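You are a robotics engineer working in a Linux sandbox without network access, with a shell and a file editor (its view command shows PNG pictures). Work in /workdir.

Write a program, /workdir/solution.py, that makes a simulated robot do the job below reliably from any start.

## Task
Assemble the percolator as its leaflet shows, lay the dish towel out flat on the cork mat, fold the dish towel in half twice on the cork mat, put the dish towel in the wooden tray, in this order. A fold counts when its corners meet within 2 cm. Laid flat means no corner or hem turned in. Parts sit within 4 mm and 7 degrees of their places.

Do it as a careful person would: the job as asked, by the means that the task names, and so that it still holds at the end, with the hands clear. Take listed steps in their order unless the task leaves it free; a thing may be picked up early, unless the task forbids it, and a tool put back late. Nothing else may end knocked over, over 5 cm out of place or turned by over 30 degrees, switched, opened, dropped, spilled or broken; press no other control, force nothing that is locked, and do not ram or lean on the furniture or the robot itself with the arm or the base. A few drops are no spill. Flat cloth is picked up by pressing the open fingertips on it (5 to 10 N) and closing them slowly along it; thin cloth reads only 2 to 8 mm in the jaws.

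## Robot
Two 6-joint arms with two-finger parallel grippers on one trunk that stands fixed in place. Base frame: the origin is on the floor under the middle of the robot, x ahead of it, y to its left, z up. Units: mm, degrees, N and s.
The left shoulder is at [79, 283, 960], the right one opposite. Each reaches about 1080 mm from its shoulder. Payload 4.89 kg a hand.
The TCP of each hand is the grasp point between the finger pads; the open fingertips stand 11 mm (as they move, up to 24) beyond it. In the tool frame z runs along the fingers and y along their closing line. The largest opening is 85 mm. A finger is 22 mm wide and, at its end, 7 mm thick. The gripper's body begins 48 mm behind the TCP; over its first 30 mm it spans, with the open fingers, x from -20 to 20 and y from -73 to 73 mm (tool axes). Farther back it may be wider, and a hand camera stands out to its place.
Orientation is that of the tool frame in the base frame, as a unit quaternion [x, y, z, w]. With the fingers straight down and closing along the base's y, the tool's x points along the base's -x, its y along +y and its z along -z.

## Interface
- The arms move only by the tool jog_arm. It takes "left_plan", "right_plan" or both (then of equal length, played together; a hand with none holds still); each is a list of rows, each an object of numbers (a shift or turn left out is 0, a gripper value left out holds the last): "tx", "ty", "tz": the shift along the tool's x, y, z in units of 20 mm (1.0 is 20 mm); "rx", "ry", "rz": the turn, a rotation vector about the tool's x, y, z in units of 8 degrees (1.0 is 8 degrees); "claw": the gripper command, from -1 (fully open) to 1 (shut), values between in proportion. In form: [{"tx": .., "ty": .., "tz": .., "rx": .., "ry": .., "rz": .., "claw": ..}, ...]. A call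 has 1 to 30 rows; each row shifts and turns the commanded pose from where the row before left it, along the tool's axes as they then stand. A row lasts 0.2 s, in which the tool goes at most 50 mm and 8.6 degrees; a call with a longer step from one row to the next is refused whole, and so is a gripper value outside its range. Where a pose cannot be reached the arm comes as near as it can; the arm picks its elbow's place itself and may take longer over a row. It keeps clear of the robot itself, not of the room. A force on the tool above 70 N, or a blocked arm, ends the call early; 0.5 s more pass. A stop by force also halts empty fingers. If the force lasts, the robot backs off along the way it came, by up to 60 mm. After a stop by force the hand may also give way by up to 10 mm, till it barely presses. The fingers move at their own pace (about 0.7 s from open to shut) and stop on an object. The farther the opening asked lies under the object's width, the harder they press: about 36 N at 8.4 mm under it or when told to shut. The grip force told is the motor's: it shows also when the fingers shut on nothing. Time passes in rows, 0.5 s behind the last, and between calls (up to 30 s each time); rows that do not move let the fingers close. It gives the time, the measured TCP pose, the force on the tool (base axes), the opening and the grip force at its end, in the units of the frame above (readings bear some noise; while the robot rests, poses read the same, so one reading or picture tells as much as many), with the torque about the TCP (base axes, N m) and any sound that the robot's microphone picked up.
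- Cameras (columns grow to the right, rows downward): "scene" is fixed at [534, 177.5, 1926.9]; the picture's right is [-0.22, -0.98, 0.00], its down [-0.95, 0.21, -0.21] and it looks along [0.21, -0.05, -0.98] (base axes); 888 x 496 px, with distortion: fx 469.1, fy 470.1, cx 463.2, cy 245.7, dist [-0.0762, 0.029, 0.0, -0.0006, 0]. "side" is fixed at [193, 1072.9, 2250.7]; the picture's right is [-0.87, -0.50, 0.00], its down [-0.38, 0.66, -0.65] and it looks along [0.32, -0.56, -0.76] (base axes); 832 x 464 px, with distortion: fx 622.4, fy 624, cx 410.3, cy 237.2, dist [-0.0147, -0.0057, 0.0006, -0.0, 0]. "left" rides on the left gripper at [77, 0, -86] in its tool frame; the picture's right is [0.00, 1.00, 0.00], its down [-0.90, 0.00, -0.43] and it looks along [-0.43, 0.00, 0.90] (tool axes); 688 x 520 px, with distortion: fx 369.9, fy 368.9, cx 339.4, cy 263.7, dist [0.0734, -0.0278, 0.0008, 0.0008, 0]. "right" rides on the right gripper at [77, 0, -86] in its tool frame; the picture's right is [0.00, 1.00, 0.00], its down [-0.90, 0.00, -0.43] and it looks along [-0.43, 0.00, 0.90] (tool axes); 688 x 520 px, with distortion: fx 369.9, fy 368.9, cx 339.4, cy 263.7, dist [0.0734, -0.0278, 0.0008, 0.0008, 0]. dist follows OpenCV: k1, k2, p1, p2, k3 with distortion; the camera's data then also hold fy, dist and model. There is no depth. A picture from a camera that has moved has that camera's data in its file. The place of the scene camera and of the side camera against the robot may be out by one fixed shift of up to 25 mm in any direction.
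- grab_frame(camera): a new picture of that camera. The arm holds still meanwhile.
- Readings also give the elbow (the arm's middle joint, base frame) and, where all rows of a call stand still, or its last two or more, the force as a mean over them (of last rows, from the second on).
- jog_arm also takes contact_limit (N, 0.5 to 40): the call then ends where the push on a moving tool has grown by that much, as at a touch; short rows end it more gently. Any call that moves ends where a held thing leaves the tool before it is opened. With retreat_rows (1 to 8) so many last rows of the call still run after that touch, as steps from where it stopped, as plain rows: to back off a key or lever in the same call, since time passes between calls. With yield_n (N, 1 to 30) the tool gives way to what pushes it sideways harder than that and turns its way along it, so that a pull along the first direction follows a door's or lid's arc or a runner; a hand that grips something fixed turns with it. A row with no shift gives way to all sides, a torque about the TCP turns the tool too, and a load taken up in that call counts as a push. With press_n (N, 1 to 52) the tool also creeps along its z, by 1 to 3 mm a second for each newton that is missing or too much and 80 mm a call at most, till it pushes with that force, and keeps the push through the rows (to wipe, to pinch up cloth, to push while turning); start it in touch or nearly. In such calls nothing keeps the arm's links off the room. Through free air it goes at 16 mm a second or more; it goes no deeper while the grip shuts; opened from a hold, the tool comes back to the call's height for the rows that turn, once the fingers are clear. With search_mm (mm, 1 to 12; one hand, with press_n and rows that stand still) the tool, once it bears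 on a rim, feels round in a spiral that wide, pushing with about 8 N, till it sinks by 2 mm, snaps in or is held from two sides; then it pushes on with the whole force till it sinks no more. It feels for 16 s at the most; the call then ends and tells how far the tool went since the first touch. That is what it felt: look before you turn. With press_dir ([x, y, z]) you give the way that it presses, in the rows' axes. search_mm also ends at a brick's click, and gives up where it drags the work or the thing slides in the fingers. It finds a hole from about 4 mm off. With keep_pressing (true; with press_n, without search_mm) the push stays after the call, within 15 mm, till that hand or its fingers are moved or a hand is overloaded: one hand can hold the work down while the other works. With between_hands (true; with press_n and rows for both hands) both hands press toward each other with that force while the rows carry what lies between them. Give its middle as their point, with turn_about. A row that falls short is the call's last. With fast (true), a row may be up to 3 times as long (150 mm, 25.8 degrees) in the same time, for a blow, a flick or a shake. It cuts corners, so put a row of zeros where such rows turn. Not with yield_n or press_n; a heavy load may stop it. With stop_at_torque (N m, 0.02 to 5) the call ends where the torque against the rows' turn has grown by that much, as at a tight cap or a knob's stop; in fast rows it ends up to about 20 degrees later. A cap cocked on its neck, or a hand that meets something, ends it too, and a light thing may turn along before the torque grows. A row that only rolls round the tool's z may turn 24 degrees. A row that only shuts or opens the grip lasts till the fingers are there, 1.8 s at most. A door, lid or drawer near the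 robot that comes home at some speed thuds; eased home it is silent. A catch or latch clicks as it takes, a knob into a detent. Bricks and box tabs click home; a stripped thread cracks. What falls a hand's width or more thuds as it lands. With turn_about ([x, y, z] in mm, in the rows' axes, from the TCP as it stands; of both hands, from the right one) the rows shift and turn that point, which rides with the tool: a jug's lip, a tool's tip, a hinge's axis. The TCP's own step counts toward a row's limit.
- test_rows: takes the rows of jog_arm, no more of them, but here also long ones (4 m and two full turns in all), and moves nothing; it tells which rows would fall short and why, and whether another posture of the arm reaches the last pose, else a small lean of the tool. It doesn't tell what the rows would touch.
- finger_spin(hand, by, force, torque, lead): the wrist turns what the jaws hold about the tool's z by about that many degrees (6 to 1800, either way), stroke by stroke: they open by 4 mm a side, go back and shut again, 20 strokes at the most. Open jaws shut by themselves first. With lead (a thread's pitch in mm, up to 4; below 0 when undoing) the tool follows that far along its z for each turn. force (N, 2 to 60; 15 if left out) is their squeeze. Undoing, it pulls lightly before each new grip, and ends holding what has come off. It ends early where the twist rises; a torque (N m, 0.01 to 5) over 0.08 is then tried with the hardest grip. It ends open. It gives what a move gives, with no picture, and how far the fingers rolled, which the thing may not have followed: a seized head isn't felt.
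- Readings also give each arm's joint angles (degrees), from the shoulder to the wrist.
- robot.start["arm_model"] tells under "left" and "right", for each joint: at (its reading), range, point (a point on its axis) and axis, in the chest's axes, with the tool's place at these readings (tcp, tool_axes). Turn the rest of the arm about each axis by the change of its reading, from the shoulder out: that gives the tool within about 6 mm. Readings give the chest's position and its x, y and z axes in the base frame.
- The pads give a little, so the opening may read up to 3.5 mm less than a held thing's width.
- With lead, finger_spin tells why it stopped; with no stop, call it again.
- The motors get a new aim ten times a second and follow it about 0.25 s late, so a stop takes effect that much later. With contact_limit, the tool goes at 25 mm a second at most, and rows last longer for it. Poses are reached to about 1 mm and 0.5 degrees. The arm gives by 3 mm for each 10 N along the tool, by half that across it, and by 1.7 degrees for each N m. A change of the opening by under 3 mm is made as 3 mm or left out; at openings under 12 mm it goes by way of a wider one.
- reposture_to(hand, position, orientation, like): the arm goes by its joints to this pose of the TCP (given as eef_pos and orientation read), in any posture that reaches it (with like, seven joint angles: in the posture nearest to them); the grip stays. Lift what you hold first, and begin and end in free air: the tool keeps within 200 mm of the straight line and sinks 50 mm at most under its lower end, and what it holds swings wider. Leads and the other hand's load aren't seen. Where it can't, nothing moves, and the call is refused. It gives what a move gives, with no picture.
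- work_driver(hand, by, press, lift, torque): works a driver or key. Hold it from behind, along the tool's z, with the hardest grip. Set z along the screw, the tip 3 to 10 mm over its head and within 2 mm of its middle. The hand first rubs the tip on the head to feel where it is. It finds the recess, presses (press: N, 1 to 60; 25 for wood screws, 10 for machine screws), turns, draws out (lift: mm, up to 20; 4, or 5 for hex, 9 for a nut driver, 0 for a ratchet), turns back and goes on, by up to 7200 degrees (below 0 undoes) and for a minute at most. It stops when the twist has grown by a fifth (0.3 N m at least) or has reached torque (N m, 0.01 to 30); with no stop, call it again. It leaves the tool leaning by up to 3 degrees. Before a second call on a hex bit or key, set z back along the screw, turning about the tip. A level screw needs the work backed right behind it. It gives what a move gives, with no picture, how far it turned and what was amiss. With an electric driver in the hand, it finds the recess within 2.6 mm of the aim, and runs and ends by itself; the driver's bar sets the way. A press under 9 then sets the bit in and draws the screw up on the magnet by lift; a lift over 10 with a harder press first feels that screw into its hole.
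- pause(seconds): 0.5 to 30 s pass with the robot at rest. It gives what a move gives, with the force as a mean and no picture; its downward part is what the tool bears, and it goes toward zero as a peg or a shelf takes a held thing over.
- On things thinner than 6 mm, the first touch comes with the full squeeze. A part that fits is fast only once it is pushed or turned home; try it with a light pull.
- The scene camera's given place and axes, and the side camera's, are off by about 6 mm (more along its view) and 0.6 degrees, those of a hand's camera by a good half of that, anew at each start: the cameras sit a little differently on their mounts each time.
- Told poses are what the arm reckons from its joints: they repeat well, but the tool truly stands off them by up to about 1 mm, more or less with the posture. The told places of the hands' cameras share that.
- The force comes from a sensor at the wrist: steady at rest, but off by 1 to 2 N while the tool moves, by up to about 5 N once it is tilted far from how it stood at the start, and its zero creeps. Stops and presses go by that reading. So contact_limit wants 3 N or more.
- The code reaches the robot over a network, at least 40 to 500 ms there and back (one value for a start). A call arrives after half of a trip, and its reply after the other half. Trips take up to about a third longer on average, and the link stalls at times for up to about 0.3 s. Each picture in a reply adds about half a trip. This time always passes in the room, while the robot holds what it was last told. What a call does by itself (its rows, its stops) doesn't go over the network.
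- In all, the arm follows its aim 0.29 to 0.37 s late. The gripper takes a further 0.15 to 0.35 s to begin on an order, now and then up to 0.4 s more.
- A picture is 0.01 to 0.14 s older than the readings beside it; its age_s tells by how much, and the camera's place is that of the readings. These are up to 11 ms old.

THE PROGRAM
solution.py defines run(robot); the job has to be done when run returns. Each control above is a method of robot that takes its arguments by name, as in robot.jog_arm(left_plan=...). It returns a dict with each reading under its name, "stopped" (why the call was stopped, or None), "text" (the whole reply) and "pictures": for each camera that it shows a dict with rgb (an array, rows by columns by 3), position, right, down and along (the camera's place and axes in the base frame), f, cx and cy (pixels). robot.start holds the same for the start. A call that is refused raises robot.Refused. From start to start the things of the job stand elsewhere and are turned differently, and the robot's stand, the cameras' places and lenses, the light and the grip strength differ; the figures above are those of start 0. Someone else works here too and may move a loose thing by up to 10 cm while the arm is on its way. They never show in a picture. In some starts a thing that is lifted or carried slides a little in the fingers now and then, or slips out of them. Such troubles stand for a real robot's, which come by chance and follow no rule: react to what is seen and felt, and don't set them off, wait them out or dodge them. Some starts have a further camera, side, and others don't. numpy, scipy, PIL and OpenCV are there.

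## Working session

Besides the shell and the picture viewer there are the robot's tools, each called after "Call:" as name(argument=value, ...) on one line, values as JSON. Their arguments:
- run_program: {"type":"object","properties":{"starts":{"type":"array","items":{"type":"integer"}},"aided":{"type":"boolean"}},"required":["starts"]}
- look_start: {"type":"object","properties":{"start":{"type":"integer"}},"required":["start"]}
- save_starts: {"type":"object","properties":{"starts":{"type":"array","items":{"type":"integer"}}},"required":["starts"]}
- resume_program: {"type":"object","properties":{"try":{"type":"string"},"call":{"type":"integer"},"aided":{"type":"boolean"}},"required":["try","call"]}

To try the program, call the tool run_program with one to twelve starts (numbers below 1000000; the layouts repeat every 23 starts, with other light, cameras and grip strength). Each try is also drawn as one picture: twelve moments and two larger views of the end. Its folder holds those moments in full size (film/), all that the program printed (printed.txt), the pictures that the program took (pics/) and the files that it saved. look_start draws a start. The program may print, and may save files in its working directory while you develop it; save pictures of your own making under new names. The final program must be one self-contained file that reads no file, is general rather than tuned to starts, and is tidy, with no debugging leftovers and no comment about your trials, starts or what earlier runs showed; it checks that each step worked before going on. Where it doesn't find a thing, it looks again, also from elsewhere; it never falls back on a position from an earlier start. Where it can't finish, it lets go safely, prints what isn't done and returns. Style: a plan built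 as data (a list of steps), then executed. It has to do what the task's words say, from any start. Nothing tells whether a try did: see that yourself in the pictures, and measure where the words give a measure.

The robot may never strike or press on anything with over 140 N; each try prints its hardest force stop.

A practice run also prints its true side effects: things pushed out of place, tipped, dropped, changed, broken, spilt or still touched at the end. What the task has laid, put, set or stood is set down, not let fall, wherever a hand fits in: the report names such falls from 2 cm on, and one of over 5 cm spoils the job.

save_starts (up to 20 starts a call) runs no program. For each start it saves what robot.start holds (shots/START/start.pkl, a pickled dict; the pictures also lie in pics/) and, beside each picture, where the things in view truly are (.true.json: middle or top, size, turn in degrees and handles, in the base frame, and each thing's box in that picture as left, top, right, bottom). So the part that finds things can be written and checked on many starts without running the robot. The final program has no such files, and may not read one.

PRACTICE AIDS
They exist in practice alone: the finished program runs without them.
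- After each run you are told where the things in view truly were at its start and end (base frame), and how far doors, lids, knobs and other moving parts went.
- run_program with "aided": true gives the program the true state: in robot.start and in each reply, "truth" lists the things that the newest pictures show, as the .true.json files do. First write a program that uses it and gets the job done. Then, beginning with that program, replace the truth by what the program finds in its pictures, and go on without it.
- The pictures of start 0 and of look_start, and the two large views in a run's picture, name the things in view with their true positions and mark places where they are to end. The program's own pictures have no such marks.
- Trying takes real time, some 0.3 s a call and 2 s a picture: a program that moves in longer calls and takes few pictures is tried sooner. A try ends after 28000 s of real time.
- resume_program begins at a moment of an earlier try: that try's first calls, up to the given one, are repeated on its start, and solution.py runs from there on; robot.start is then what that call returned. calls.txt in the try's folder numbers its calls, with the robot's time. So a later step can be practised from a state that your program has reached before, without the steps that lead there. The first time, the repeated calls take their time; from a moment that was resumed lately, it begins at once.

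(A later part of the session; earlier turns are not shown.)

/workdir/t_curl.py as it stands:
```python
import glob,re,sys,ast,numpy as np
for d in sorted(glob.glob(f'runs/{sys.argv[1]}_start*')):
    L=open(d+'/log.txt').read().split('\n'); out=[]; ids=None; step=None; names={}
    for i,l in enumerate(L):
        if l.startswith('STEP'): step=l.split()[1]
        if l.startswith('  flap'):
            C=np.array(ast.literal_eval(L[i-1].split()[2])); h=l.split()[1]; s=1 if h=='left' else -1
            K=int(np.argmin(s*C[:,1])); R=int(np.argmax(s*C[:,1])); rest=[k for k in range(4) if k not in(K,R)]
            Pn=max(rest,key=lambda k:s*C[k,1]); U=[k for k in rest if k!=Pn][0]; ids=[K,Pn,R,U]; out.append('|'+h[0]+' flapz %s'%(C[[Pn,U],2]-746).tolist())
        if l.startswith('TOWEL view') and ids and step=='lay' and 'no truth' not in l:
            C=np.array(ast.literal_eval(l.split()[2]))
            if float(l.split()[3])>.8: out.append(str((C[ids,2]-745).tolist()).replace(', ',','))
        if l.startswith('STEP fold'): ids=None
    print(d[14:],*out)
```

Call:
run_program(starts=[117,121,111,110,120,109,122,123,124,125], aided=true)

```text
start 117: the program ran to its end; ended at 426 s after 188 calls; force stops 0; side effects: none; picture: runs/040_start117/film.png
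truly, at the start (base frame, mm): coffee pot middle [930.0, 392.0, 797.0], turned 65.0 degrees; pump stem middle [697.0, 555.0, 804.0], turned 10.0 degrees; coffee basket middle [672.0, 450.0, 758.0], turned 102.0 degrees; spreader plate middle [793.0, 398.0, 746.0], turned -170.0 degrees; coffee pot lid middle [833.0, 560.0, 759.0], turned -136.0 degrees; dish towel middle [831.0, 94.0, 765.0], its own corners [[706.0, 59.0, 760.0], [794.0, 73.0, 745.0], [962.0, 106.0, 745.0], [770.0, 143.0, 750.0]], 19% lying open; cork mat top [810.0, 40.0, 744.0], turned -90.0 degrees; wooden tray top [790.0, -383.0, 746.0], turned -90.0 degrees
truly, at the end (base frame, mm): coffee pot middle [930.0, 392.0, 797.0], turned 65.0 degrees; pump stem middle [697.0, 555.0, 804.0], turned 10.0 degrees; coffee basket middle [672.0, 450.0, 758.0], turned 102.0 degrees; spreader plate middle [793.0, 398.0, 746.0], turned -170.0 degrees; coffee pot lid middle [833.0, 560.0, 759.0], turned -136.0 degrees; dish towel middle [769.0, -96.0, 762.0], its own corners [[899.0, -134.0, 761.0], [760.0, -81.0, 746.0], [762.0, -112.0, 759.0], [760.0, -133.0, 773.0]], 20% lying open; cork mat top [810.0, 40.0, 744.0], turned -90.0 degrees; wooden tray top [790.0, -383.0, 746.0], turned -90.0 degrees; wooden tray middle [790.0, -383.0, 757.0], turned -90.0 degrees
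Not done: lay the dish towel out flat on the cork mat; fold the dish towel in half; fold the dish towel in half again; put the dish towel in the wooden tray

start 121: the program ran to its end; ended at 311 s after 131 calls; force stops 0; side effects: none; picture: runs/040_start121/film.png
truly, at the start (base frame, mm): coffee pot middle [900.0, 437.0, 797.0], turned -101.0 degrees; pump stem middle [676.0, 581.0, 804.0], turned -84.0 degrees; coffee basket middle [639.0, 445.0, 758.0], turned -157.0 degrees; spreader plate middle [767.0, 464.0, 746.0], turned -75.0 degrees; coffee pot lid middle [815.0, 592.0, 759.0], turned -112.0 degrees; dish towel middle [844.0, 106.0, 765.0], its own corners [[732.0, 153.0, 745.0], [829.0, 112.0, 746.0], [974.0, 81.0, 747.0], [798.0, 33.0, 745.0]], 19% lying open; cork mat top [810.0, 90.0, 744.0], turned -90.0 degrees; wooden tray top [790.0, -333.0, 746.0], turned -90.0 degrees
truly, at the end (base frame, mm): coffee pot middle [900.0, 437.0, 797.0], turned -101.0 degrees; pump stem middle [676.0, 581.0, 804.0], turned -84.0 degrees; coffee basket middle [639.0, 445.0, 758.0], turned -157.0 degrees; spreader plate middle [767.0, 464.0, 746.0], turned -75.0 degrees; coffee pot lid middle [815.0, 592.0, 759.0], turned -112.0 degrees; dish towel middle [786.0, -331.0, 751.0], its own corners [[680.0, -392.0, 747.0], [689.0, -397.0, 757.0], [691.0, -409.0, 761.0], [685.0, -394.0, 750.0]], 26% lying open; cork mat top [810.0, 90.0, 744.0], turned -90.0 degrees; wooden tray top [790.0, -333.0, 746.0], turned -90.0 degrees; wooden tray middle [790.0, -333.0, 757.0], turned -90.0 degrees
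The job is done.

start 111: the program ran to its end; ended at 318 s after 131 calls; force stops 0; side effects: none; picture: runs/040_start111/film.png
truly, at the start (base frame, mm): coffee pot middle [858.0, 249.0, 797.0], turned 108.0 degrees; pump stem middle [668.0, 326.0, 804.0], turned 173.0 degrees; coffee basket middle [675.0, 232.0, 758.0], turned -76.0 degrees; spreader plate middle [774.0, 409.0, 746.0], turned -66.0 degrees; coffee pot lid middle [889.0, 416.0, 759.0], turned -15.0 degrees; dish towel middle [772.0, -157.0, 765.0], its own corners [[637.0, -138.0, 745.0], [733.0, -147.0, 745.0], [889.0, -113.0, 751.0], [722.0, -259.0, 745.0]], 24% lying open; cork mat top [810.0, -110.0, 744.0], turned -90.0 degrees; wooden tray top [790.0, -533.0, 746.0], turned -90.0 degrees
truly, at the end (base frame, mm): coffee pot middle [858.0, 249.0, 797.0], turned 108.0 degrees; pump stem middle [668.0, 326.0, 804.0], turned 173.0 degrees; coffee basket middle [675.0, 232.0, 758.0], turned -76.0 degrees; spreader plate middle [774.0, 409.0, 746.0], turned -66.0 degrees; coffee pot lid middle [889.0, 416.0, 759.0], turned -15.0 degrees; dish towel middle [785.0, -533.0, 750.0], its own corners [[679.0, -470.0, 747.0], [689.0, -467.0, 751.0], [687.0, -456.0, 747.0], [680.0, -472.0, 749.0]], 26% lying open; cork mat top [810.0, -110.0, 744.0], turned -90.0 degrees; wooden tray top [790.0, -533.0, 746.0], turned -90.0 degrees; wooden tray middle [790.0, -533.0, 757.0], turned -90.0 degrees
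The job is done.

start 110: the program ran to its end; ended at 280 s after 131 calls; force stops 0; side effects: none; picture: runs/040_start110/film.png
truly, at the start (base frame, mm): coffee pot middle [912.0, 325.0, 797.0], turned 146.0 degrees; pump stem middle [668.0, 346.0, 804.0], turned -88.0 degrees; coffee basket middle [670.0, 490.0, 758.0], turned 30.0 degrees; spreader plate middle [762.0, 361.0, 746.0], turned 87.0 degrees; coffee pot lid middle [814.0, 491.0, 759.0], turned -177.0 degrees; dish towel middle [777.0, -30.0, 769.0], its own corners [[662.0, 15.0, 745.0], [748.0, -22.0, 745.0], [883.0, -110.0, 745.0], [735.0, -7.0, 804.0]], 17% lying open; cork mat top [810.0, -10.0, 744.0], turned -90.0 degrees; wooden tray top [790.0, -433.0, 746.0], turned -90.0 degrees
truly, at the end (base frame, mm): coffee pot middle [912.0, 325.0, 797.0], turned 146.0 degrees; pump stem middle [668.0, 346.0, 804.0], turned -88.0 degrees; coffee basket middle [670.0, 490.0, 758.0], turned 30.0 degrees; spreader plate middle [762.0, 361.0, 746.0], turned 87.0 degrees; coffee pot lid middle [814.0, 491.0, 759.0], turned -177.0 degrees; dish towel middle [786.0, -435.0, 750.0], its own corners [[681.0, -373.0, 747.0], [690.0, -367.0, 752.0], [689.0, -356.0, 747.0], [682.0, -375.0, 749.0]], 27% lying open; cork mat top [810.0, -10.0, 744.0], turned -90.0 degrees; wooden tray top [790.0, -433.0, 746.0], turned -90.0 degrees; wooden tray middle [790.0, -433.0, 757.0], turned -90.0 degrees
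The job is done.

start 120: the program ran to its end; ended at 300 s after 146 calls; force stops 0; side effects: none; picture: runs/040_start120/film.png
truly, at the start (base frame, mm): coffee pot middle [945.0, 302.0, 797.0], turned -83.0 degrees; pump stem middle [682.0, 471.0, 804.0], turned -143.0 degrees; coffee basket middle [662.0, 360.0, 758.0], turned 142.0 degrees; spreader plate middle [799.0, 358.0, 746.0], turned 84.0 degrees; coffee pot lid middle [943.0, 461.0, 759.0], turned 109.0 degrees; dish towel middle [814.0, -64.0, 769.0], its own corners [[711.0, 2.0, 751.0], [782.0, -65.0, 745.0], [949.0, -107.0, 747.0], [780.0, -33.0, 805.0]], 17% lying open; cork mat top [810.0, -10.0, 744.0], turned -90.0 degrees; wooden tray top [790.0, -433.0, 746.0], turned -90.0 degrees
truly, at the end (base frame, mm): coffee pot middle [945.0, 302.0, 797.0], turned -83.0 degrees; pump stem middle [682.0, 471.0, 804.0], turned -143.0 degrees; coffee basket middle [662.0, 360.0, 758.0], turned 142.0 degrees; spreader plate middle [799.0, 358.0, 746.0], turned 84.0 degrees; coffee pot lid middle [943.0, 461.0, 759.0], turned 109.0 degrees; dish towel middle [786.0, -433.0, 750.0], its own corners [[692.0, -362.0, 755.0], [684.0, -367.0, 747.0], [684.0, -359.0, 748.0], [689.0, -361.0, 753.0]], 26% lying open; cork mat top [810.0, -10.0, 744.0], turned -90.0 degrees; wooden tray top [790.0, -433.0, 746.0], turned -90.0 degrees; wooden tray middle [790.0, -433.0, 757.0], turned -90.0 degrees
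The job is done.

start 109: the program ran to its end; ended at 494 s after 225 calls; force stops 0; side effects: none; picture: runs/040_start109/film.png
truly, at the start (base frame, mm): coffee pot middle [940.0, 421.0, 797.0], turned -125.0 degrees; pump stem middle [795.0, 514.0, 804.0], turned 50.0 degrees; coffee basket middle [695.0, 452.0, 758.0], turned 86.0 degrees; spreader plate middle [785.0, 401.0, 746.0], turned -49.0 degrees; coffee pot lid middle [930.0, 598.0, 759.0], turned 143.0 degrees; dish towel middle [835.0, 95.0, 766.0], its own corners [[714.0, 175.0, 756.0], [790.0, 110.0, 745.0], [929.0, 15.0, 745.0], [866.0, 146.0, 755.0]], 19% lying open; cork mat top [810.0, 90.0, 744.0], turned -90.0 degrees; wooden tray top [790.0, -333.0, 746.0], turned -90.0 degrees
truly, at the end (base frame, mm): coffee pot middle [940.0, 421.0, 797.0], turned -125.0 degrees; pump stem middle [795.0, 514.0, 804.0], turned 50.0 degrees; coffee basket middle [695.0, 452.0, 758.0], turned 86.0 degrees; spreader plate middle [785.0, 401.0, 746.0], turned -49.0 degrees; coffee pot lid middle [930.0, 598.0, 759.0], turned 143.0 degrees; dish towel middle [773.0, 43.0, 745.0], its own corners [[628.0, 253.0, 749.0], [926.0, 245.0, 745.0], [916.0, -163.0, 756.0], [629.0, -162.0, 745.0]], 100% lying open; cork mat top [810.0, 90.0, 744.0], turned -90.0 degrees; wooden tray top [790.0, -333.0, 746.0], turned -90.0 degrees; wooden tray middle [790.0, -333.0, 757.0], turned -90.0 degrees
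Not done: fold the dish towel in half; fold the dish towel in half again; put the dish towel in the wooden tray

start 122: the program ran to its end; ended at 329 s after 131 calls; force stops 0; side effects: none; picture: runs/040_start122/film.png
truly, at the start (base frame, mm): coffee pot middle [907.0, 400.0, 797.0], turned -8.0 degrees; pump stem middle [657.0, 534.0, 804.0], turned 176.0 degrees; coffee basket middle [661.0, 424.0, 758.0], turned -71.0 degrees; spreader plate middle [770.0, 366.0, 746.0], turned 45.0 degrees; coffee pot lid middle [815.0, 577.0, 759.0], turned 160.0 degrees; dish towel middle [846.0, 116.0, 768.0], its own corners [[718.0, 92.0, 747.0], [821.0, 95.0, 745.0], [985.0, 114.0, 745.0], [822.0, 55.0, 745.0]], 19% lying open; cork mat top [810.0, 40.0, 744.0], turned -90.0 degrees; wooden tray top [790.0, -383.0, 746.0], turned -90.0 degrees
truly, at the end (base frame, mm): coffee pot middle [907.0, 400.0, 797.0], turned -8.0 degrees; pump stem middle [657.0, 534.0, 804.0], turned 176.0 degrees; coffee basket middle [661.0, 424.0, 758.0], turned -71.0 degrees; spreader plate middle [770.0, 366.0, 746.0], turned 45.0 degrees; coffee pot lid middle [815.0, 577.0, 759.0], turned 160.0 degrees; dish towel middle [786.0, -383.0, 750.0], its own corners [[691.0, -450.0, 755.0], [684.0, -449.0, 747.0], [685.0, -457.0, 749.0], [690.0, -457.0, 755.0]], 26% lying open; cork mat top [810.0, 40.0, 744.0], turned -90.0 degrees; wooden tray top [790.0, -383.0, 746.0], turned -90.0 degrees; wooden tray middle [790.0, -383.0, 757.0], turned -90.0 degrees
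The job is done.

start 123: the program ran to its end; ended at 297 s after 131 calls; force stops 0; side effects: none; picture: runs/040_start123/film.png
truly, at the start (base frame, mm): coffee pot middle [930.0, 506.0, 797.0], turned 98.0 degrees; pump stem middle [640.0, 559.0, 804.0], turned 67.0 degrees; coffee basket middle [625.0, 428.0, 758.0], turned 107.0 degrees; spreader plate middle [761.0, 447.0, 746.0], turned 117.0 degrees; coffee pot lid middle [767.0, 607.0, 759.0], turned 120.0 degrees; dish towel middle [803.0, 45.0, 768.0], its own corners [[675.0, 40.0, 762.0], [774.0, 29.0, 755.0], [961.0, 14.0, 750.0], [798.0, -50.0, 745.0]], 20% lying open; cork mat top [810.0, 90.0, 744.0], turned -90.0 degrees; wooden tray top [790.0, -333.0, 746.0], turned -90.0 degrees
truly, at the end (base frame, mm): coffee pot middle [930.0, 506.0, 797.0], turned 98.0 degrees; pump stem middle [640.0, 559.0, 804.0], turned 67.0 degrees; coffee basket middle [625.0, 428.0, 758.0], turned 107.0 degrees; spreader plate middle [761.0, 447.0, 746.0], turned 117.0 degrees; coffee pot lid middle [767.0, 607.0, 759.0], turned 120.0 degrees; dish towel middle [787.0, -335.0, 750.0], its own corners [[686.0, -411.0, 750.0], [690.0, -403.0, 752.0], [689.0, -401.0, 754.0], [686.0, -407.0, 748.0]], 26% lying open; cork mat top [810.0, 90.0, 744.0], turned -90.0 degrees; wooden tray top [790.0, -333.0, 746.0], turned -90.0 degrees; wooden tray middle [790.0, -333.0, 757.0], turned -90.0 degrees
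The job is done.

start 124: the program ran to its end; ended at 302 s after 131 calls; force stops 0; side effects: none; picture: runs/040_start124/film.png
truly, at the start (base frame, mm): coffee pot middle [903.0, 345.0, 797.0], turned -7.0 degrees; pump stem middle [661.0, 485.0, 804.0], turned -21.0 degrees; coffee basket middle [664.0, 331.0, 758.0], turned -50.0 degrees; spreader plate middle [762.0, 335.0, 746.0], turned 112.0 degrees; coffee pot lid middle [873.0, 476.0, 759.0], turned -108.0 degrees; dish towel middle [829.0, -75.0, 769.0], its own corners [[714.0, -47.0, 745.0], [814.0, -79.0, 752.0], [969.0, -115.0, 746.0], [810.0, -158.0, 745.0]], 19% lying open; cork mat top [810.0, -10.0, 744.0], turned -90.0 degrees; wooden tray top [790.0, -433.0, 746.0], turned -90.0 degrees
truly, at the end (base frame, mm): coffee pot middle [903.0, 345.0, 797.0], turned -7.0 degrees; pump stem middle [661.0, 485.0, 804.0], turned -21.0 degrees; coffee basket middle [664.0, 331.0, 758.0], turned -50.0 degrees; spreader plate middle [762.0, 335.0, 746.0], turned 112.0 degrees; coffee pot lid middle [873.0, 476.0, 759.0], turned -108.0 degrees; dish towel middle [789.0, -435.0, 751.0], its own corners [[684.0, -372.0, 747.0], [689.0, -372.0, 752.0], [690.0, -357.0, 748.0], [683.0, -376.0, 748.0]], 26% lying open; cork mat top [810.0, -10.0, 744.0], turned -90.0 degrees; wooden tray top [790.0, -433.0, 746.0], turned -90.0 degrees; wooden tray middle [790.0, -433.0, 757.0], turned -90.0 degrees
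The job is done.

start 125: the program ran to its end; ended at 327 s after 144 calls; force stops 0; side effects: none; picture: runs/040_start125/film.png
truly, at the start (base frame, mm): coffee pot middle [936.0, 398.0, 797.0], turned -148.0 degrees; pump stem middle [664.0, 463.0, 804.0], turned -159.0 degrees; coffee basket middle [772.0, 534.0, 758.0], turned -158.0 degrees; spreader plate middle [678.0, 348.0, 746.0], turned 71.0 degrees; coffee pot lid middle [789.0, 417.0, 759.0], turned -177.0 degrees; dish towel middle [833.0, 55.0, 766.0], its own corners [[706.0, 19.0, 745.0], [811.0, 37.0, 745.0], [981.0, 49.0, 745.0], [867.0, 104.0, 745.0]], 18% lying open; cork mat top [810.0, -10.0, 744.0], turned -90.0 degrees; wooden tray top [790.0, -433.0, 746.0], turned -90.0 degrees
truly, at the end (base frame, mm): coffee pot middle [936.0, 398.0, 797.0], turned -148.0 degrees; pump stem middle [664.0, 463.0, 804.0], turned -159.0 degrees; coffee basket middle [772.0, 534.0, 758.0], turned -158.0 degrees; spreader plate middle [678.0, 348.0, 746.0], turned 71.0 degrees; coffee pot lid middle [789.0, 417.0, 759.0], turned -177.0 degrees; dish towel middle [783.0, -433.0, 750.0], its own corners [[688.0, -361.0, 758.0], [681.0, -366.0, 747.0], [682.0, -358.0, 747.0], [686.0, -362.0, 758.0]], 26% lying open; cork mat top [810.0, -10.0, 744.0], turned -90.0 degrees; wooden tray top [790.0, -433.0, 746.0], turned -90.0 degrees; wooden tray middle [790.0, -433.0, 757.0], turned -90.0 degrees
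The job is done.
```

```bash
cd /workdir; python3 lg3.py 040 | cut -c1-200; python3 t_off.py 040; python3 t_curl.py 040;  grep -h "  weave\|  crease" runs/040_*/log.txt | tr '\n' ' '
```

```text
start109 
 #L a19 402x274/s18/b9 412x295/s4/b4 
 #F1 301x208/s4/b12(11) ! does not lie folded in half 
 #L 301x208/s4/b12(11) !no two opposite corners were caugh 
 #L 148x147/s20/b11 411x295/s5/b5 412x297/s4/b2 
 #F1 END ['fo
start110 
 #L a16 407x292/s9/b5 414x296/s2/b4 
 #F1 300x210/s1/b6(9) 
 #F2 309x210/s3/b7(9) 209x153/s2/b5(18) 
 #S 211x148/s2/b4(18) o14 206x142/s3/b9(20) END []
start111 
 #L a22 408x292/s6/b5 413x296/s3/b4 
 #F1 300x209/s2/b5(10) 
 #F2 309x210/s3/b7(9) 209x152/s3/b4(15) 
 #S 211x148/s2/b4(15) o14 205x144/s3/b10(18) END []
start117 
 #L a21 400x280/s16/b5 412x296/s3/b4 
 #F1 301x207/s2/b4(8) 
 #F2 310x208/s10/b7(8) 210x151/s3/b8(18) 
 #S 214x146/s2/b7(19) o14 190x147/s3/b3(12) ! does not lie folded inside tray 
 #L 218x164/s6/b9(12) !no two opposite corners were caugh 
 #L END ['la
start120 
 #L a16 397x258/s17/b5 411x295/s4/b2 
 #F1 302x206/s2/b6(8) 
 #F2 308x208/s3/b8(10) 209x151/s2/b4(12) 
 #S 212x144/s1/b3(10) o14 207x146/s2/b3(12) END []
start121 
 #L a19 a88 412x295/s3/b3 
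 #F1 300x208/s2/b4(9) 
 #F2 308x208/s4/b6(9) 209x154/s3/b6(20) 
 #S 211x148/s2/b4(20) o-14 206x147/s4/b14(25) END []
start122 
 #L a19 402x282/s16/b7 411x295/s3/b5 
 #F1 300x207/s2/b5(10) 
 #F2 307x209/s3/b6(10) 209x151/s2/b5(10) 
 #S 211x147/s2/b4(10) o-14 205x145/s3/b6(13) END []
start123 
 #L a19 397x277/s20/b5 412x295/s4/b3 
 #F1 299x208/s2/b3(5) 
 #F2 305x208/s11/b4(8) 208x151/s2/b4(14) 
 #S 211x147/s3/b8(14) o-14 201x144/s7/b2(11) END []
start124 
 #L a18 406x291/s8/b4 412x295/s3/b3 
 #F1 300x208/s2/b4(9) 
 #F2 309x209/s3/b7(9) 207x153/s3/b5(18) 
 #S 210x147/s2/b3(18) o14 206x142/s4/b12(20) END []
start125 
 #L 238x100/s17/b26 398x290/s18/b2 414x296/s2/b11 413x297/s3/b4 
 #F1 302x208/s3/b3(17) 
 #F2 308x209/s5/b6(13) 211x151/s3/b8(15) 
 #S 213x146/s3/b8(15) o14 208x147/s2/b3(14) END []
109 z [-1 -1 -1 13] F1 n [5,10,0] f [6,4,-4]
110 z [ 1 -1 -1 -1] F1 n [7,4,-4] f [6,3,-2] F2 [-7,-3,1] [11,-3,0] [0,-2,7] S [1,2,2] [8,-17,0] [9,-6,5]
111 z [ 1 -1  0  2] F1 n [8,5,-3] f [6,5,-2] F2 [-5,-5,1] [10,-2,0] [0,-1,4] S [1,2,2] [8,-14,0] [10,-3,4]
117 z [-1 -1 -1  4] F1 n [4,5,-1] f [7,1,-3] F2 [-6,-2,3] [-4,-7,11] [-13,-10,7] S [2,3,2] [3,-1,11] [0,10,7]
120 z [-1  3 -1  0] F1 n [-7,4,-1] f [-8,2,-1] F2 [8,-2,2] [4,-1,6] [4,2,11] S [0,-8,1] [5,-6,6] [8,-5,8]
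121 z [-1 -1  0  2] F1 n [7,2,0] f [8,3,-3] F2 [-7,-2,2] [7,-1,16] [-4,-1,10] S [5,-2,3] [11,-17,14] [9,-5,10]
122 z [-1 -1  3 -1] F1 n [-4,4,0] f [-7,2,-7] F2 [7,-1,4] [5,-4,8] [3,-1,9] S [1,-8,2] [6,-8,8] [7,-1,8]
123 z [-1 -1  0 -1] F1 n [-5,-1,-2] f [-4,2,-2] F2 [4,-2,2] [-6,-5,4] [-8,-7,8] S [0,-4,2] [4,4,4] [3,6,6]
124 z [-1 -1  1  0] F1 n [9,1,-2] f [6,2,-3] F2 [-7,-2,2] [11,-1,0] [-3,-2,6] S [-1,4,1] [6,-15,1] [5,0,5]
125 z [-1 -1 -1 10] F1 n [-14,3,0] f [-8,13,-7] F2 [8,0,1] [-2,-7,10] [1,-5,11] S [1,-8,0] [5,-4,11] [7,-5,11]
109 |l flapz [-1, 0] [5,0,0,1] [0,0,14,0] |r flapz [-1, 10] [8,0,0,10] [4,0,11,0]
110 |r flapz [-1, -1] [0,2,0,0] [2,0,0,0]
111 |r flapz [-1, -1] [0,3,0,0] [2,0,3,1]
117 |r flapz [0, -1] [8,0,4,0] [0,0,5,0]
120 |l flapz [-1, 0] [18,23,1,0] [4,0,0,1]
121 |l flapz [1, -1] [16,0,0,0] [0,0,3,1]
122 |r flapz [-1, -1] [30,2,0,0] [0,0,4,0]
123 |r flapz [-1, -1] [7,0,0,0] [0,0,1,0]
124 |r flapz [-1, -1] [0,2,0,0] [0,0,1,2]
125 |r flapz [-1, -1] [17,4,0,0] [1,0,1,8] [0,11,0,0]
  weave 37.0 0.83   crease -0.16 -0.2 0.24   weave 56.0 0.86   weave 52.0 0.73   crease -1.65 -1.98 -2.48   weave 53.0 0.82   crease -0.43 -0.63 -1.25   weave 56.0 0.93   crease 1.45 1.5 0.95   weave 33.0 0.89   crease -0.22 -0.06 0.76   weave 44.0 0.82   crease 0.05 0.33 0.92   weave 67.0 0.93   crease 0.09 -0.07 -0.37   weave 53.0 0.83   crease -0.04 -0.2 -1.05   weave 59.0 0.9   crease -1.8 -1.94 -2.53   weave 49.0 0.81   crease -0.18 0.33 0.99 
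```

```bash
cd /workdir; for s in 110 124 117 121 120 123; do echo == $s; awk '/^STEP fold the dish towel in half again/{f=1} /^STEP put/{if(f)exit} f' runs/040_start$s/log.txt | grep "TOWEL slid\|TOWEL held\|TOWEL laid\|TOWEL view\|\. fold_again\|\. grip " | cut -c1-105 | awk 'NR!=2'; done
```

```text
== 110
TOWEL slid [[875,53,745],[580,55,740],[572,58,741],[868,56,747]] 0.52 751.0 spread 303
 . grip r990 t212  l[565,38,746] w2.3 r[567,-134,750] w2.3
TOWEL held [[868,56,745],[580,55,743],[573,58,745],[861,60,747]] 0.51 756.0 spread 295
 . fold_again r1026 t217  l[861,41,781] w2.3 r[861,-131,778] w2.3
TOWEL laid [[872,57,745],[858,58,767],[860,62,772],[865,60,746]] 0.25 773.0 spread 30
TOWEL view [[873,56,745],[873,58,752],[884,59,745],[866,59,746]] 0.27 769.0 spread 18
== 124
TOWEL slid [[874,54,745],[581,56,739],[572,58,739],[869,56,748]] 0.52 753.0 spread 302
 . grip r1058 t228  l[565,39,746] w2.4 r[565,-131,750] w2.8
TOWEL held [[867,59,745],[581,56,743],[572,57,746],[860,61,747]] 0.51 758.0 spread 295
 . fold_again r1092 t233  l[861,43,780] w2.4 r[858,-127,777] w2.8
TOWEL laid [[873,58,745],[857,60,765],[860,61,771],[867,61,746]] 0.25 773.0 spread 29
TOWEL view [[873,58,745],[870,60,751],[884,59,745],[866,60,747]] 0.27 768.0 spread 18
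== 117
TOWEL slid [[575,57,734],[867,59,748],[874,57,745],[579,54,735]] 0.52 750.0 spread 299
 . grip r992 t221  l[563,34,747] w2.3 r[564,-132,751] w2.3
TOWEL held [[572,56,746],[867,59,748],[874,57,745],[579,54,744]] 0.52 750.0 spread 302
 . fold_again r1026 t226  l[862,43,781] w2.3 r[859,-124,777] w2.3
TOWEL laid [[861,65,769],[877,56,750],[884,54,745],[860,63,768]] 0.26 771.0 spread 35
TOWEL view [[879,61,756],[877,56,748],[883,54,745],[870,64,752]] 0.27 765.0 spread 18
== 121
TOWEL slid [[875,-54,745],[580,-55,734],[575,-57,731],[867,-58,748]] 0.52 752.0 spread 300
 . grip r1125 t242  l[565,129,751] w2.3 r[565,-41,746] w2.3
TOWEL held [[867,-58,745],[580,-56,743],[572,-59,745],[860,-61,748]] 0.51 756.0 spread 295
 . fold_again r1166 t247  l[856,126,778] w2.7 r[860,-45,780] w2.7
TOWEL laid [[872,-58,745],[857,-59,766],[859,-62,771],[865,-60,746]] 0.25 773.0 spread 29
TOWEL view [[869,-58,745],[865,-59,755],[876,-59,761],[862,-60,747]] 0.27 767.0 spread 20
== 120
TOWEL slid [[576,54,729],[867,57,745],[874,59,746],[579,57,738]] 0.52 751.0 spread 299
 . grip r1164 t233  l[565,41,747] w2.8 r[566,-125,749] w2.8
TOWEL held [[573,54,745],[865,56,745],[873,58,746],[577,57,745]] 0.52 754.0 spread 300
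 . fold_again r1210 t238  l[860,42,777] w3.2 r[859,-125,777] w2.8
TOWEL laid [[857,54,768],[866,56,745],[873,59,747],[858,57,761]] 0.25 771.0 spread 27
TOWEL view [[870,54,756],[866,56,745],[874,58,747],[870,57,751]] 0.25 765.0 spread 12
== 123
TOWEL slid [[872,-58,748],[578,-56,739],[576,-57,731],[868,-57,746]] 0.52 752.0 spread 296
 . grip r1095 t228  l[565,131,749] w2.3 r[564,-38,747] w2.3
TOWEL held [[871,-59,748],[578,-55,745],[573,-56,745],[868,-57,746]] 0.51 753.0 spread 298
 . fold_again r1125 t233  l[858,125,774] w2.3 r[860,-44,776] w2.3
TOWEL laid [[878,-58,747],[857,-60,760],[857,-61,767],[874,-56,745]] 0.26 768.0 spread 29
TOWEL view [[880,-57,748],[870,-60,750],[868,-62,754],[876,-55,746]] 0.26 763.0 spread 14
```

```bash
cd /workdir && ls p && wc -l p/*.py && cat mk.sh && cat p/00_head.py p/01_note.py p/60_plan.py
```

```text
00_head.py
01_note.py
10_shot.py
20_towel_sight.py
25_part_sight.py
30_arms.py
40_table.py
45_percolator.py
50_towel.py
60_plan.py
   75 p/00_head.py
   48 p/01_note.py
  244 p/10_shot.py
  206 p/20_towel_sight.py
   41 p/25_part_sight.py
  162 p/30_arms.py
   84 p/40_table.py
  230 p/45_percolator.py
  504 p/50_towel.py
   60 p/60_plan.py
 1654 total
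#!/bin/bash
cd /workdir; cat p/*.py $1 > solution.py; python3 -m pyflakes solution.py 2>/dev/null; python3 -c "import ast;ast.parse(open('solution.py').read())"; wc -l solution.py
"""Assembles the percolator, then spreads the dish towel, folds it twice and puts it in the tray.

All lengths are in mm and all angles in degrees, in the robot's base frame.
"""
from collections.abc import Callable
from dataclasses import dataclass
from functools import partial
from itertools import combinations, permutations

import cv2
import numpy as np
from scipy import ndimage
from scipy.optimize import least_squares
from scipy.spatial.transform import Rotation

SIDE = {"left": 1, "right": -1}
OTHER = {"left": "right", "right": "left"}
UP = np.array([0.0, 0.0, 1.0])


class Trouble(Exception):
    """A step did not come out as it should."""


class Spoiled(Trouble):
    """What earlier steps had achieved is lost."""


# ---------------------------------------------------------------- geometry

def unit(v):
    v = np.asarray(v, float)
    return v / np.linalg.norm(v)


def heading(angle):
    """The level unit vector at this angle from the base's x."""
    return np.array([np.cos(np.radians(angle)), np.sin(np.radians(angle)), 0.0])


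def angle_of(v):
    return float(np.degrees(np.arctan2(v[1], v[0])))


def wrap(angle, period=360):
    return (angle + period / 2) % period - period / 2


def at(point, z):
    return np.array([point[0], point[1], z], float)


def gap(a, b):
    """The distance of two points as seen from above."""
    return float(np.hypot(a[0] - b[0], a[1] - b[1]))


def turn(axis, angle):
    return Rotation.from_rotvec(unit(axis) * angle, degrees=True).as_matrix()


def down(yaw=0.0):
    """Fingers straight down; at yaw 0 they close along y and the camera is on the robot's side."""
    return turn(UP, yaw) @ np.diag([-1.0, 1.0, -1.0])


def lean(frame, toward, angle):
    """The tool frame tipped so that the wrist moves toward this bearing."""
    return turn(np.cross(UP, heading(toward)), angle) @ frame


def ahead(yaw, tilt):
    """Fingers raised by tilt from straight down toward the bearing yaw, the camera under them."""
    return lean(down(yaw), yaw + 180, tilt)



def note(*a):
    import sys
    if 'dev' in sys.modules: print(*a)
    else:
        with np.printoptions(precision=1, suppress=True, linewidth=250), open('log.txt', 'a') as f: print(*a, file=f)


def note_state(arms):
    import time, inspect
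    L = arms.state
    who = [f.function for f in inspect.stack(0)[2:12] if f.function not in ('move', 'jog')][0]
    note(' .', who, 'r%.0f' % (time.time() - note_state.t0), 't%.0f' % L['time_s'], (L['stopped'] or '')[:70],
         *[f"{h[0]}{np.round(L[h+'_eef_pos']).astype(int).tolist()} w{L[h+'_width']}".replace(', ', ',') for h in SIDE])
import time as _t
note_state.t0 = _t.time()


def note_towel(arms, tag):
    for t in arms.state.get('truth', []):
        if t['name'] == 'dish towel':
            C = np.array(t['own_corners']); far = max(np.linalg.norm(a - b) for a in C for b in C)
            note('TOWEL', tag, str(C.astype(int).tolist()).replace(', ', ','), t['lies_open'], t['top_z'], 'spread %.0f' % far)
            return C
    note('TOWEL', tag, 'no truth')

import random
RND = random.SystemRandom()
V = {}


def note_parts(arms, part, tag):
    out = []
    for t in arms.state.get('truth', []):
        if t['name'] == part.name: out.append(f"{np.round(t['centre']).astype(int).tolist()} tilt {t['tilt']} z {t['foot_top_z'][0]:.0f}")
    for t in arms.state.get('truth', []):
        if t['name'] == 'coffee pot': out.append('pot %s' % np.round(np.array(t['centre'][:2]) - 11.5 * heading(t['yaw'])[:2], 1).tolist())
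    note('PART', part.name, tag, *out)


def note_seen(arms, seen):
    shape = seen.rectangle(); d = np.abs(shape.beyond(seen.outline))
    C = note_towel(arms, "view")
    extra = ''
    if C is not None:
        extra = 'sides %s' % [round(np.linalg.norm(C[a] - C[b])) for a, b in ((0, 1), (1, 2), (2, 3), (3, 0), (0, 2), (1, 3))]
    note("  seen", shape.middle.round(), "b%.0f %.0fx%.0f stray %.1f/%.0f area %.2f" % (shape.bearing, shape.length, shape.width, np.percentile(d, 97), d.max(), seen.area / 121300), 'blunt', np.round(seen.bluntness()).astype(int), seen.whole, extra)


# ---------------------------------------------------------------- the plan

@dataclass(eq=False)
class Step:
    """One piece of the job; act does it and checks it, and let_go frees the hands when that fails."""
    aim: str
    act: Callable
    let_go: Callable
    tries: int
    begin_again_at: "Step" = None
    failures: int = 0


def make_plan(arms):
    table = Table(arms)
    percolator, towel = Percolator(arms, table), Towel(arms, table)
    spreading = Step("lay the dish towel out flat on the cork mat", towel.spread, towel.let_go, 9)
    if V.get('towel'): return [Step("find", table.survey, None, 1), spreading, Step("fold the dish towel in half", towel.fold_once, towel.let_go, 5, spreading), Step("fold the dish towel in half again", towel.fold_again, towel.let_go, 5, spreading), Step("put the dish towel in the wooden tray", towel.stow, towel.let_go, 5, spreading)]
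    return [
        Step("find the cork mat and the tray", table.survey, partial(arms.withdraw, LOOK_HEIGHT), 3),
        *(Step(f"fit the {part.name}", partial(percolator.fit, part), percolator.let_go, 5) for part in PARTS),
        spreading,
        Step("fold the dish towel in half", towel.fold_once, towel.let_go, 5, spreading),
        Step("fold the dish towel in half again", towel.fold_again, towel.let_go, 5, spreading),
        Step("put the dish towel in the wooden tray", towel.stow, towel.let_go, 5, spreading),
    ]


def execute(plan):
    """Works through the steps, trying again where one fails; gives the steps that are left undone."""
    index = 0
    while index < len(plan):
        step = plan[index]
        note("STEP", step.aim, step.failures)
        if _t.time() - note_state.t0 > V.get('limit', 4500): break
        try:
            step.act(step.failures)
            index += 1
        except Trouble as trouble:
            if not V: print(f"Could not {step.aim}: {trouble}.")
            note("TROUBLE", trouble)
            step.failures += 1
            try:
                step.let_go()
            except Trouble as hitch:
                print(f"While letting go: {hitch}.")
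                note("TROUBLE2", hitch)
            if isinstance(trouble, Spoiled):
                index = plan.index(step.begin_again_at)
            if step.failures >= step.tries:
                break
    return plan[index:]


def run(robot):
    undone = execute(make_plan(Arms(robot)))
    note("END", [step.aim for step in undone])
    print("Not done: " + "; ".join(step.aim for step in undone) if undone else "The job is done.")
```

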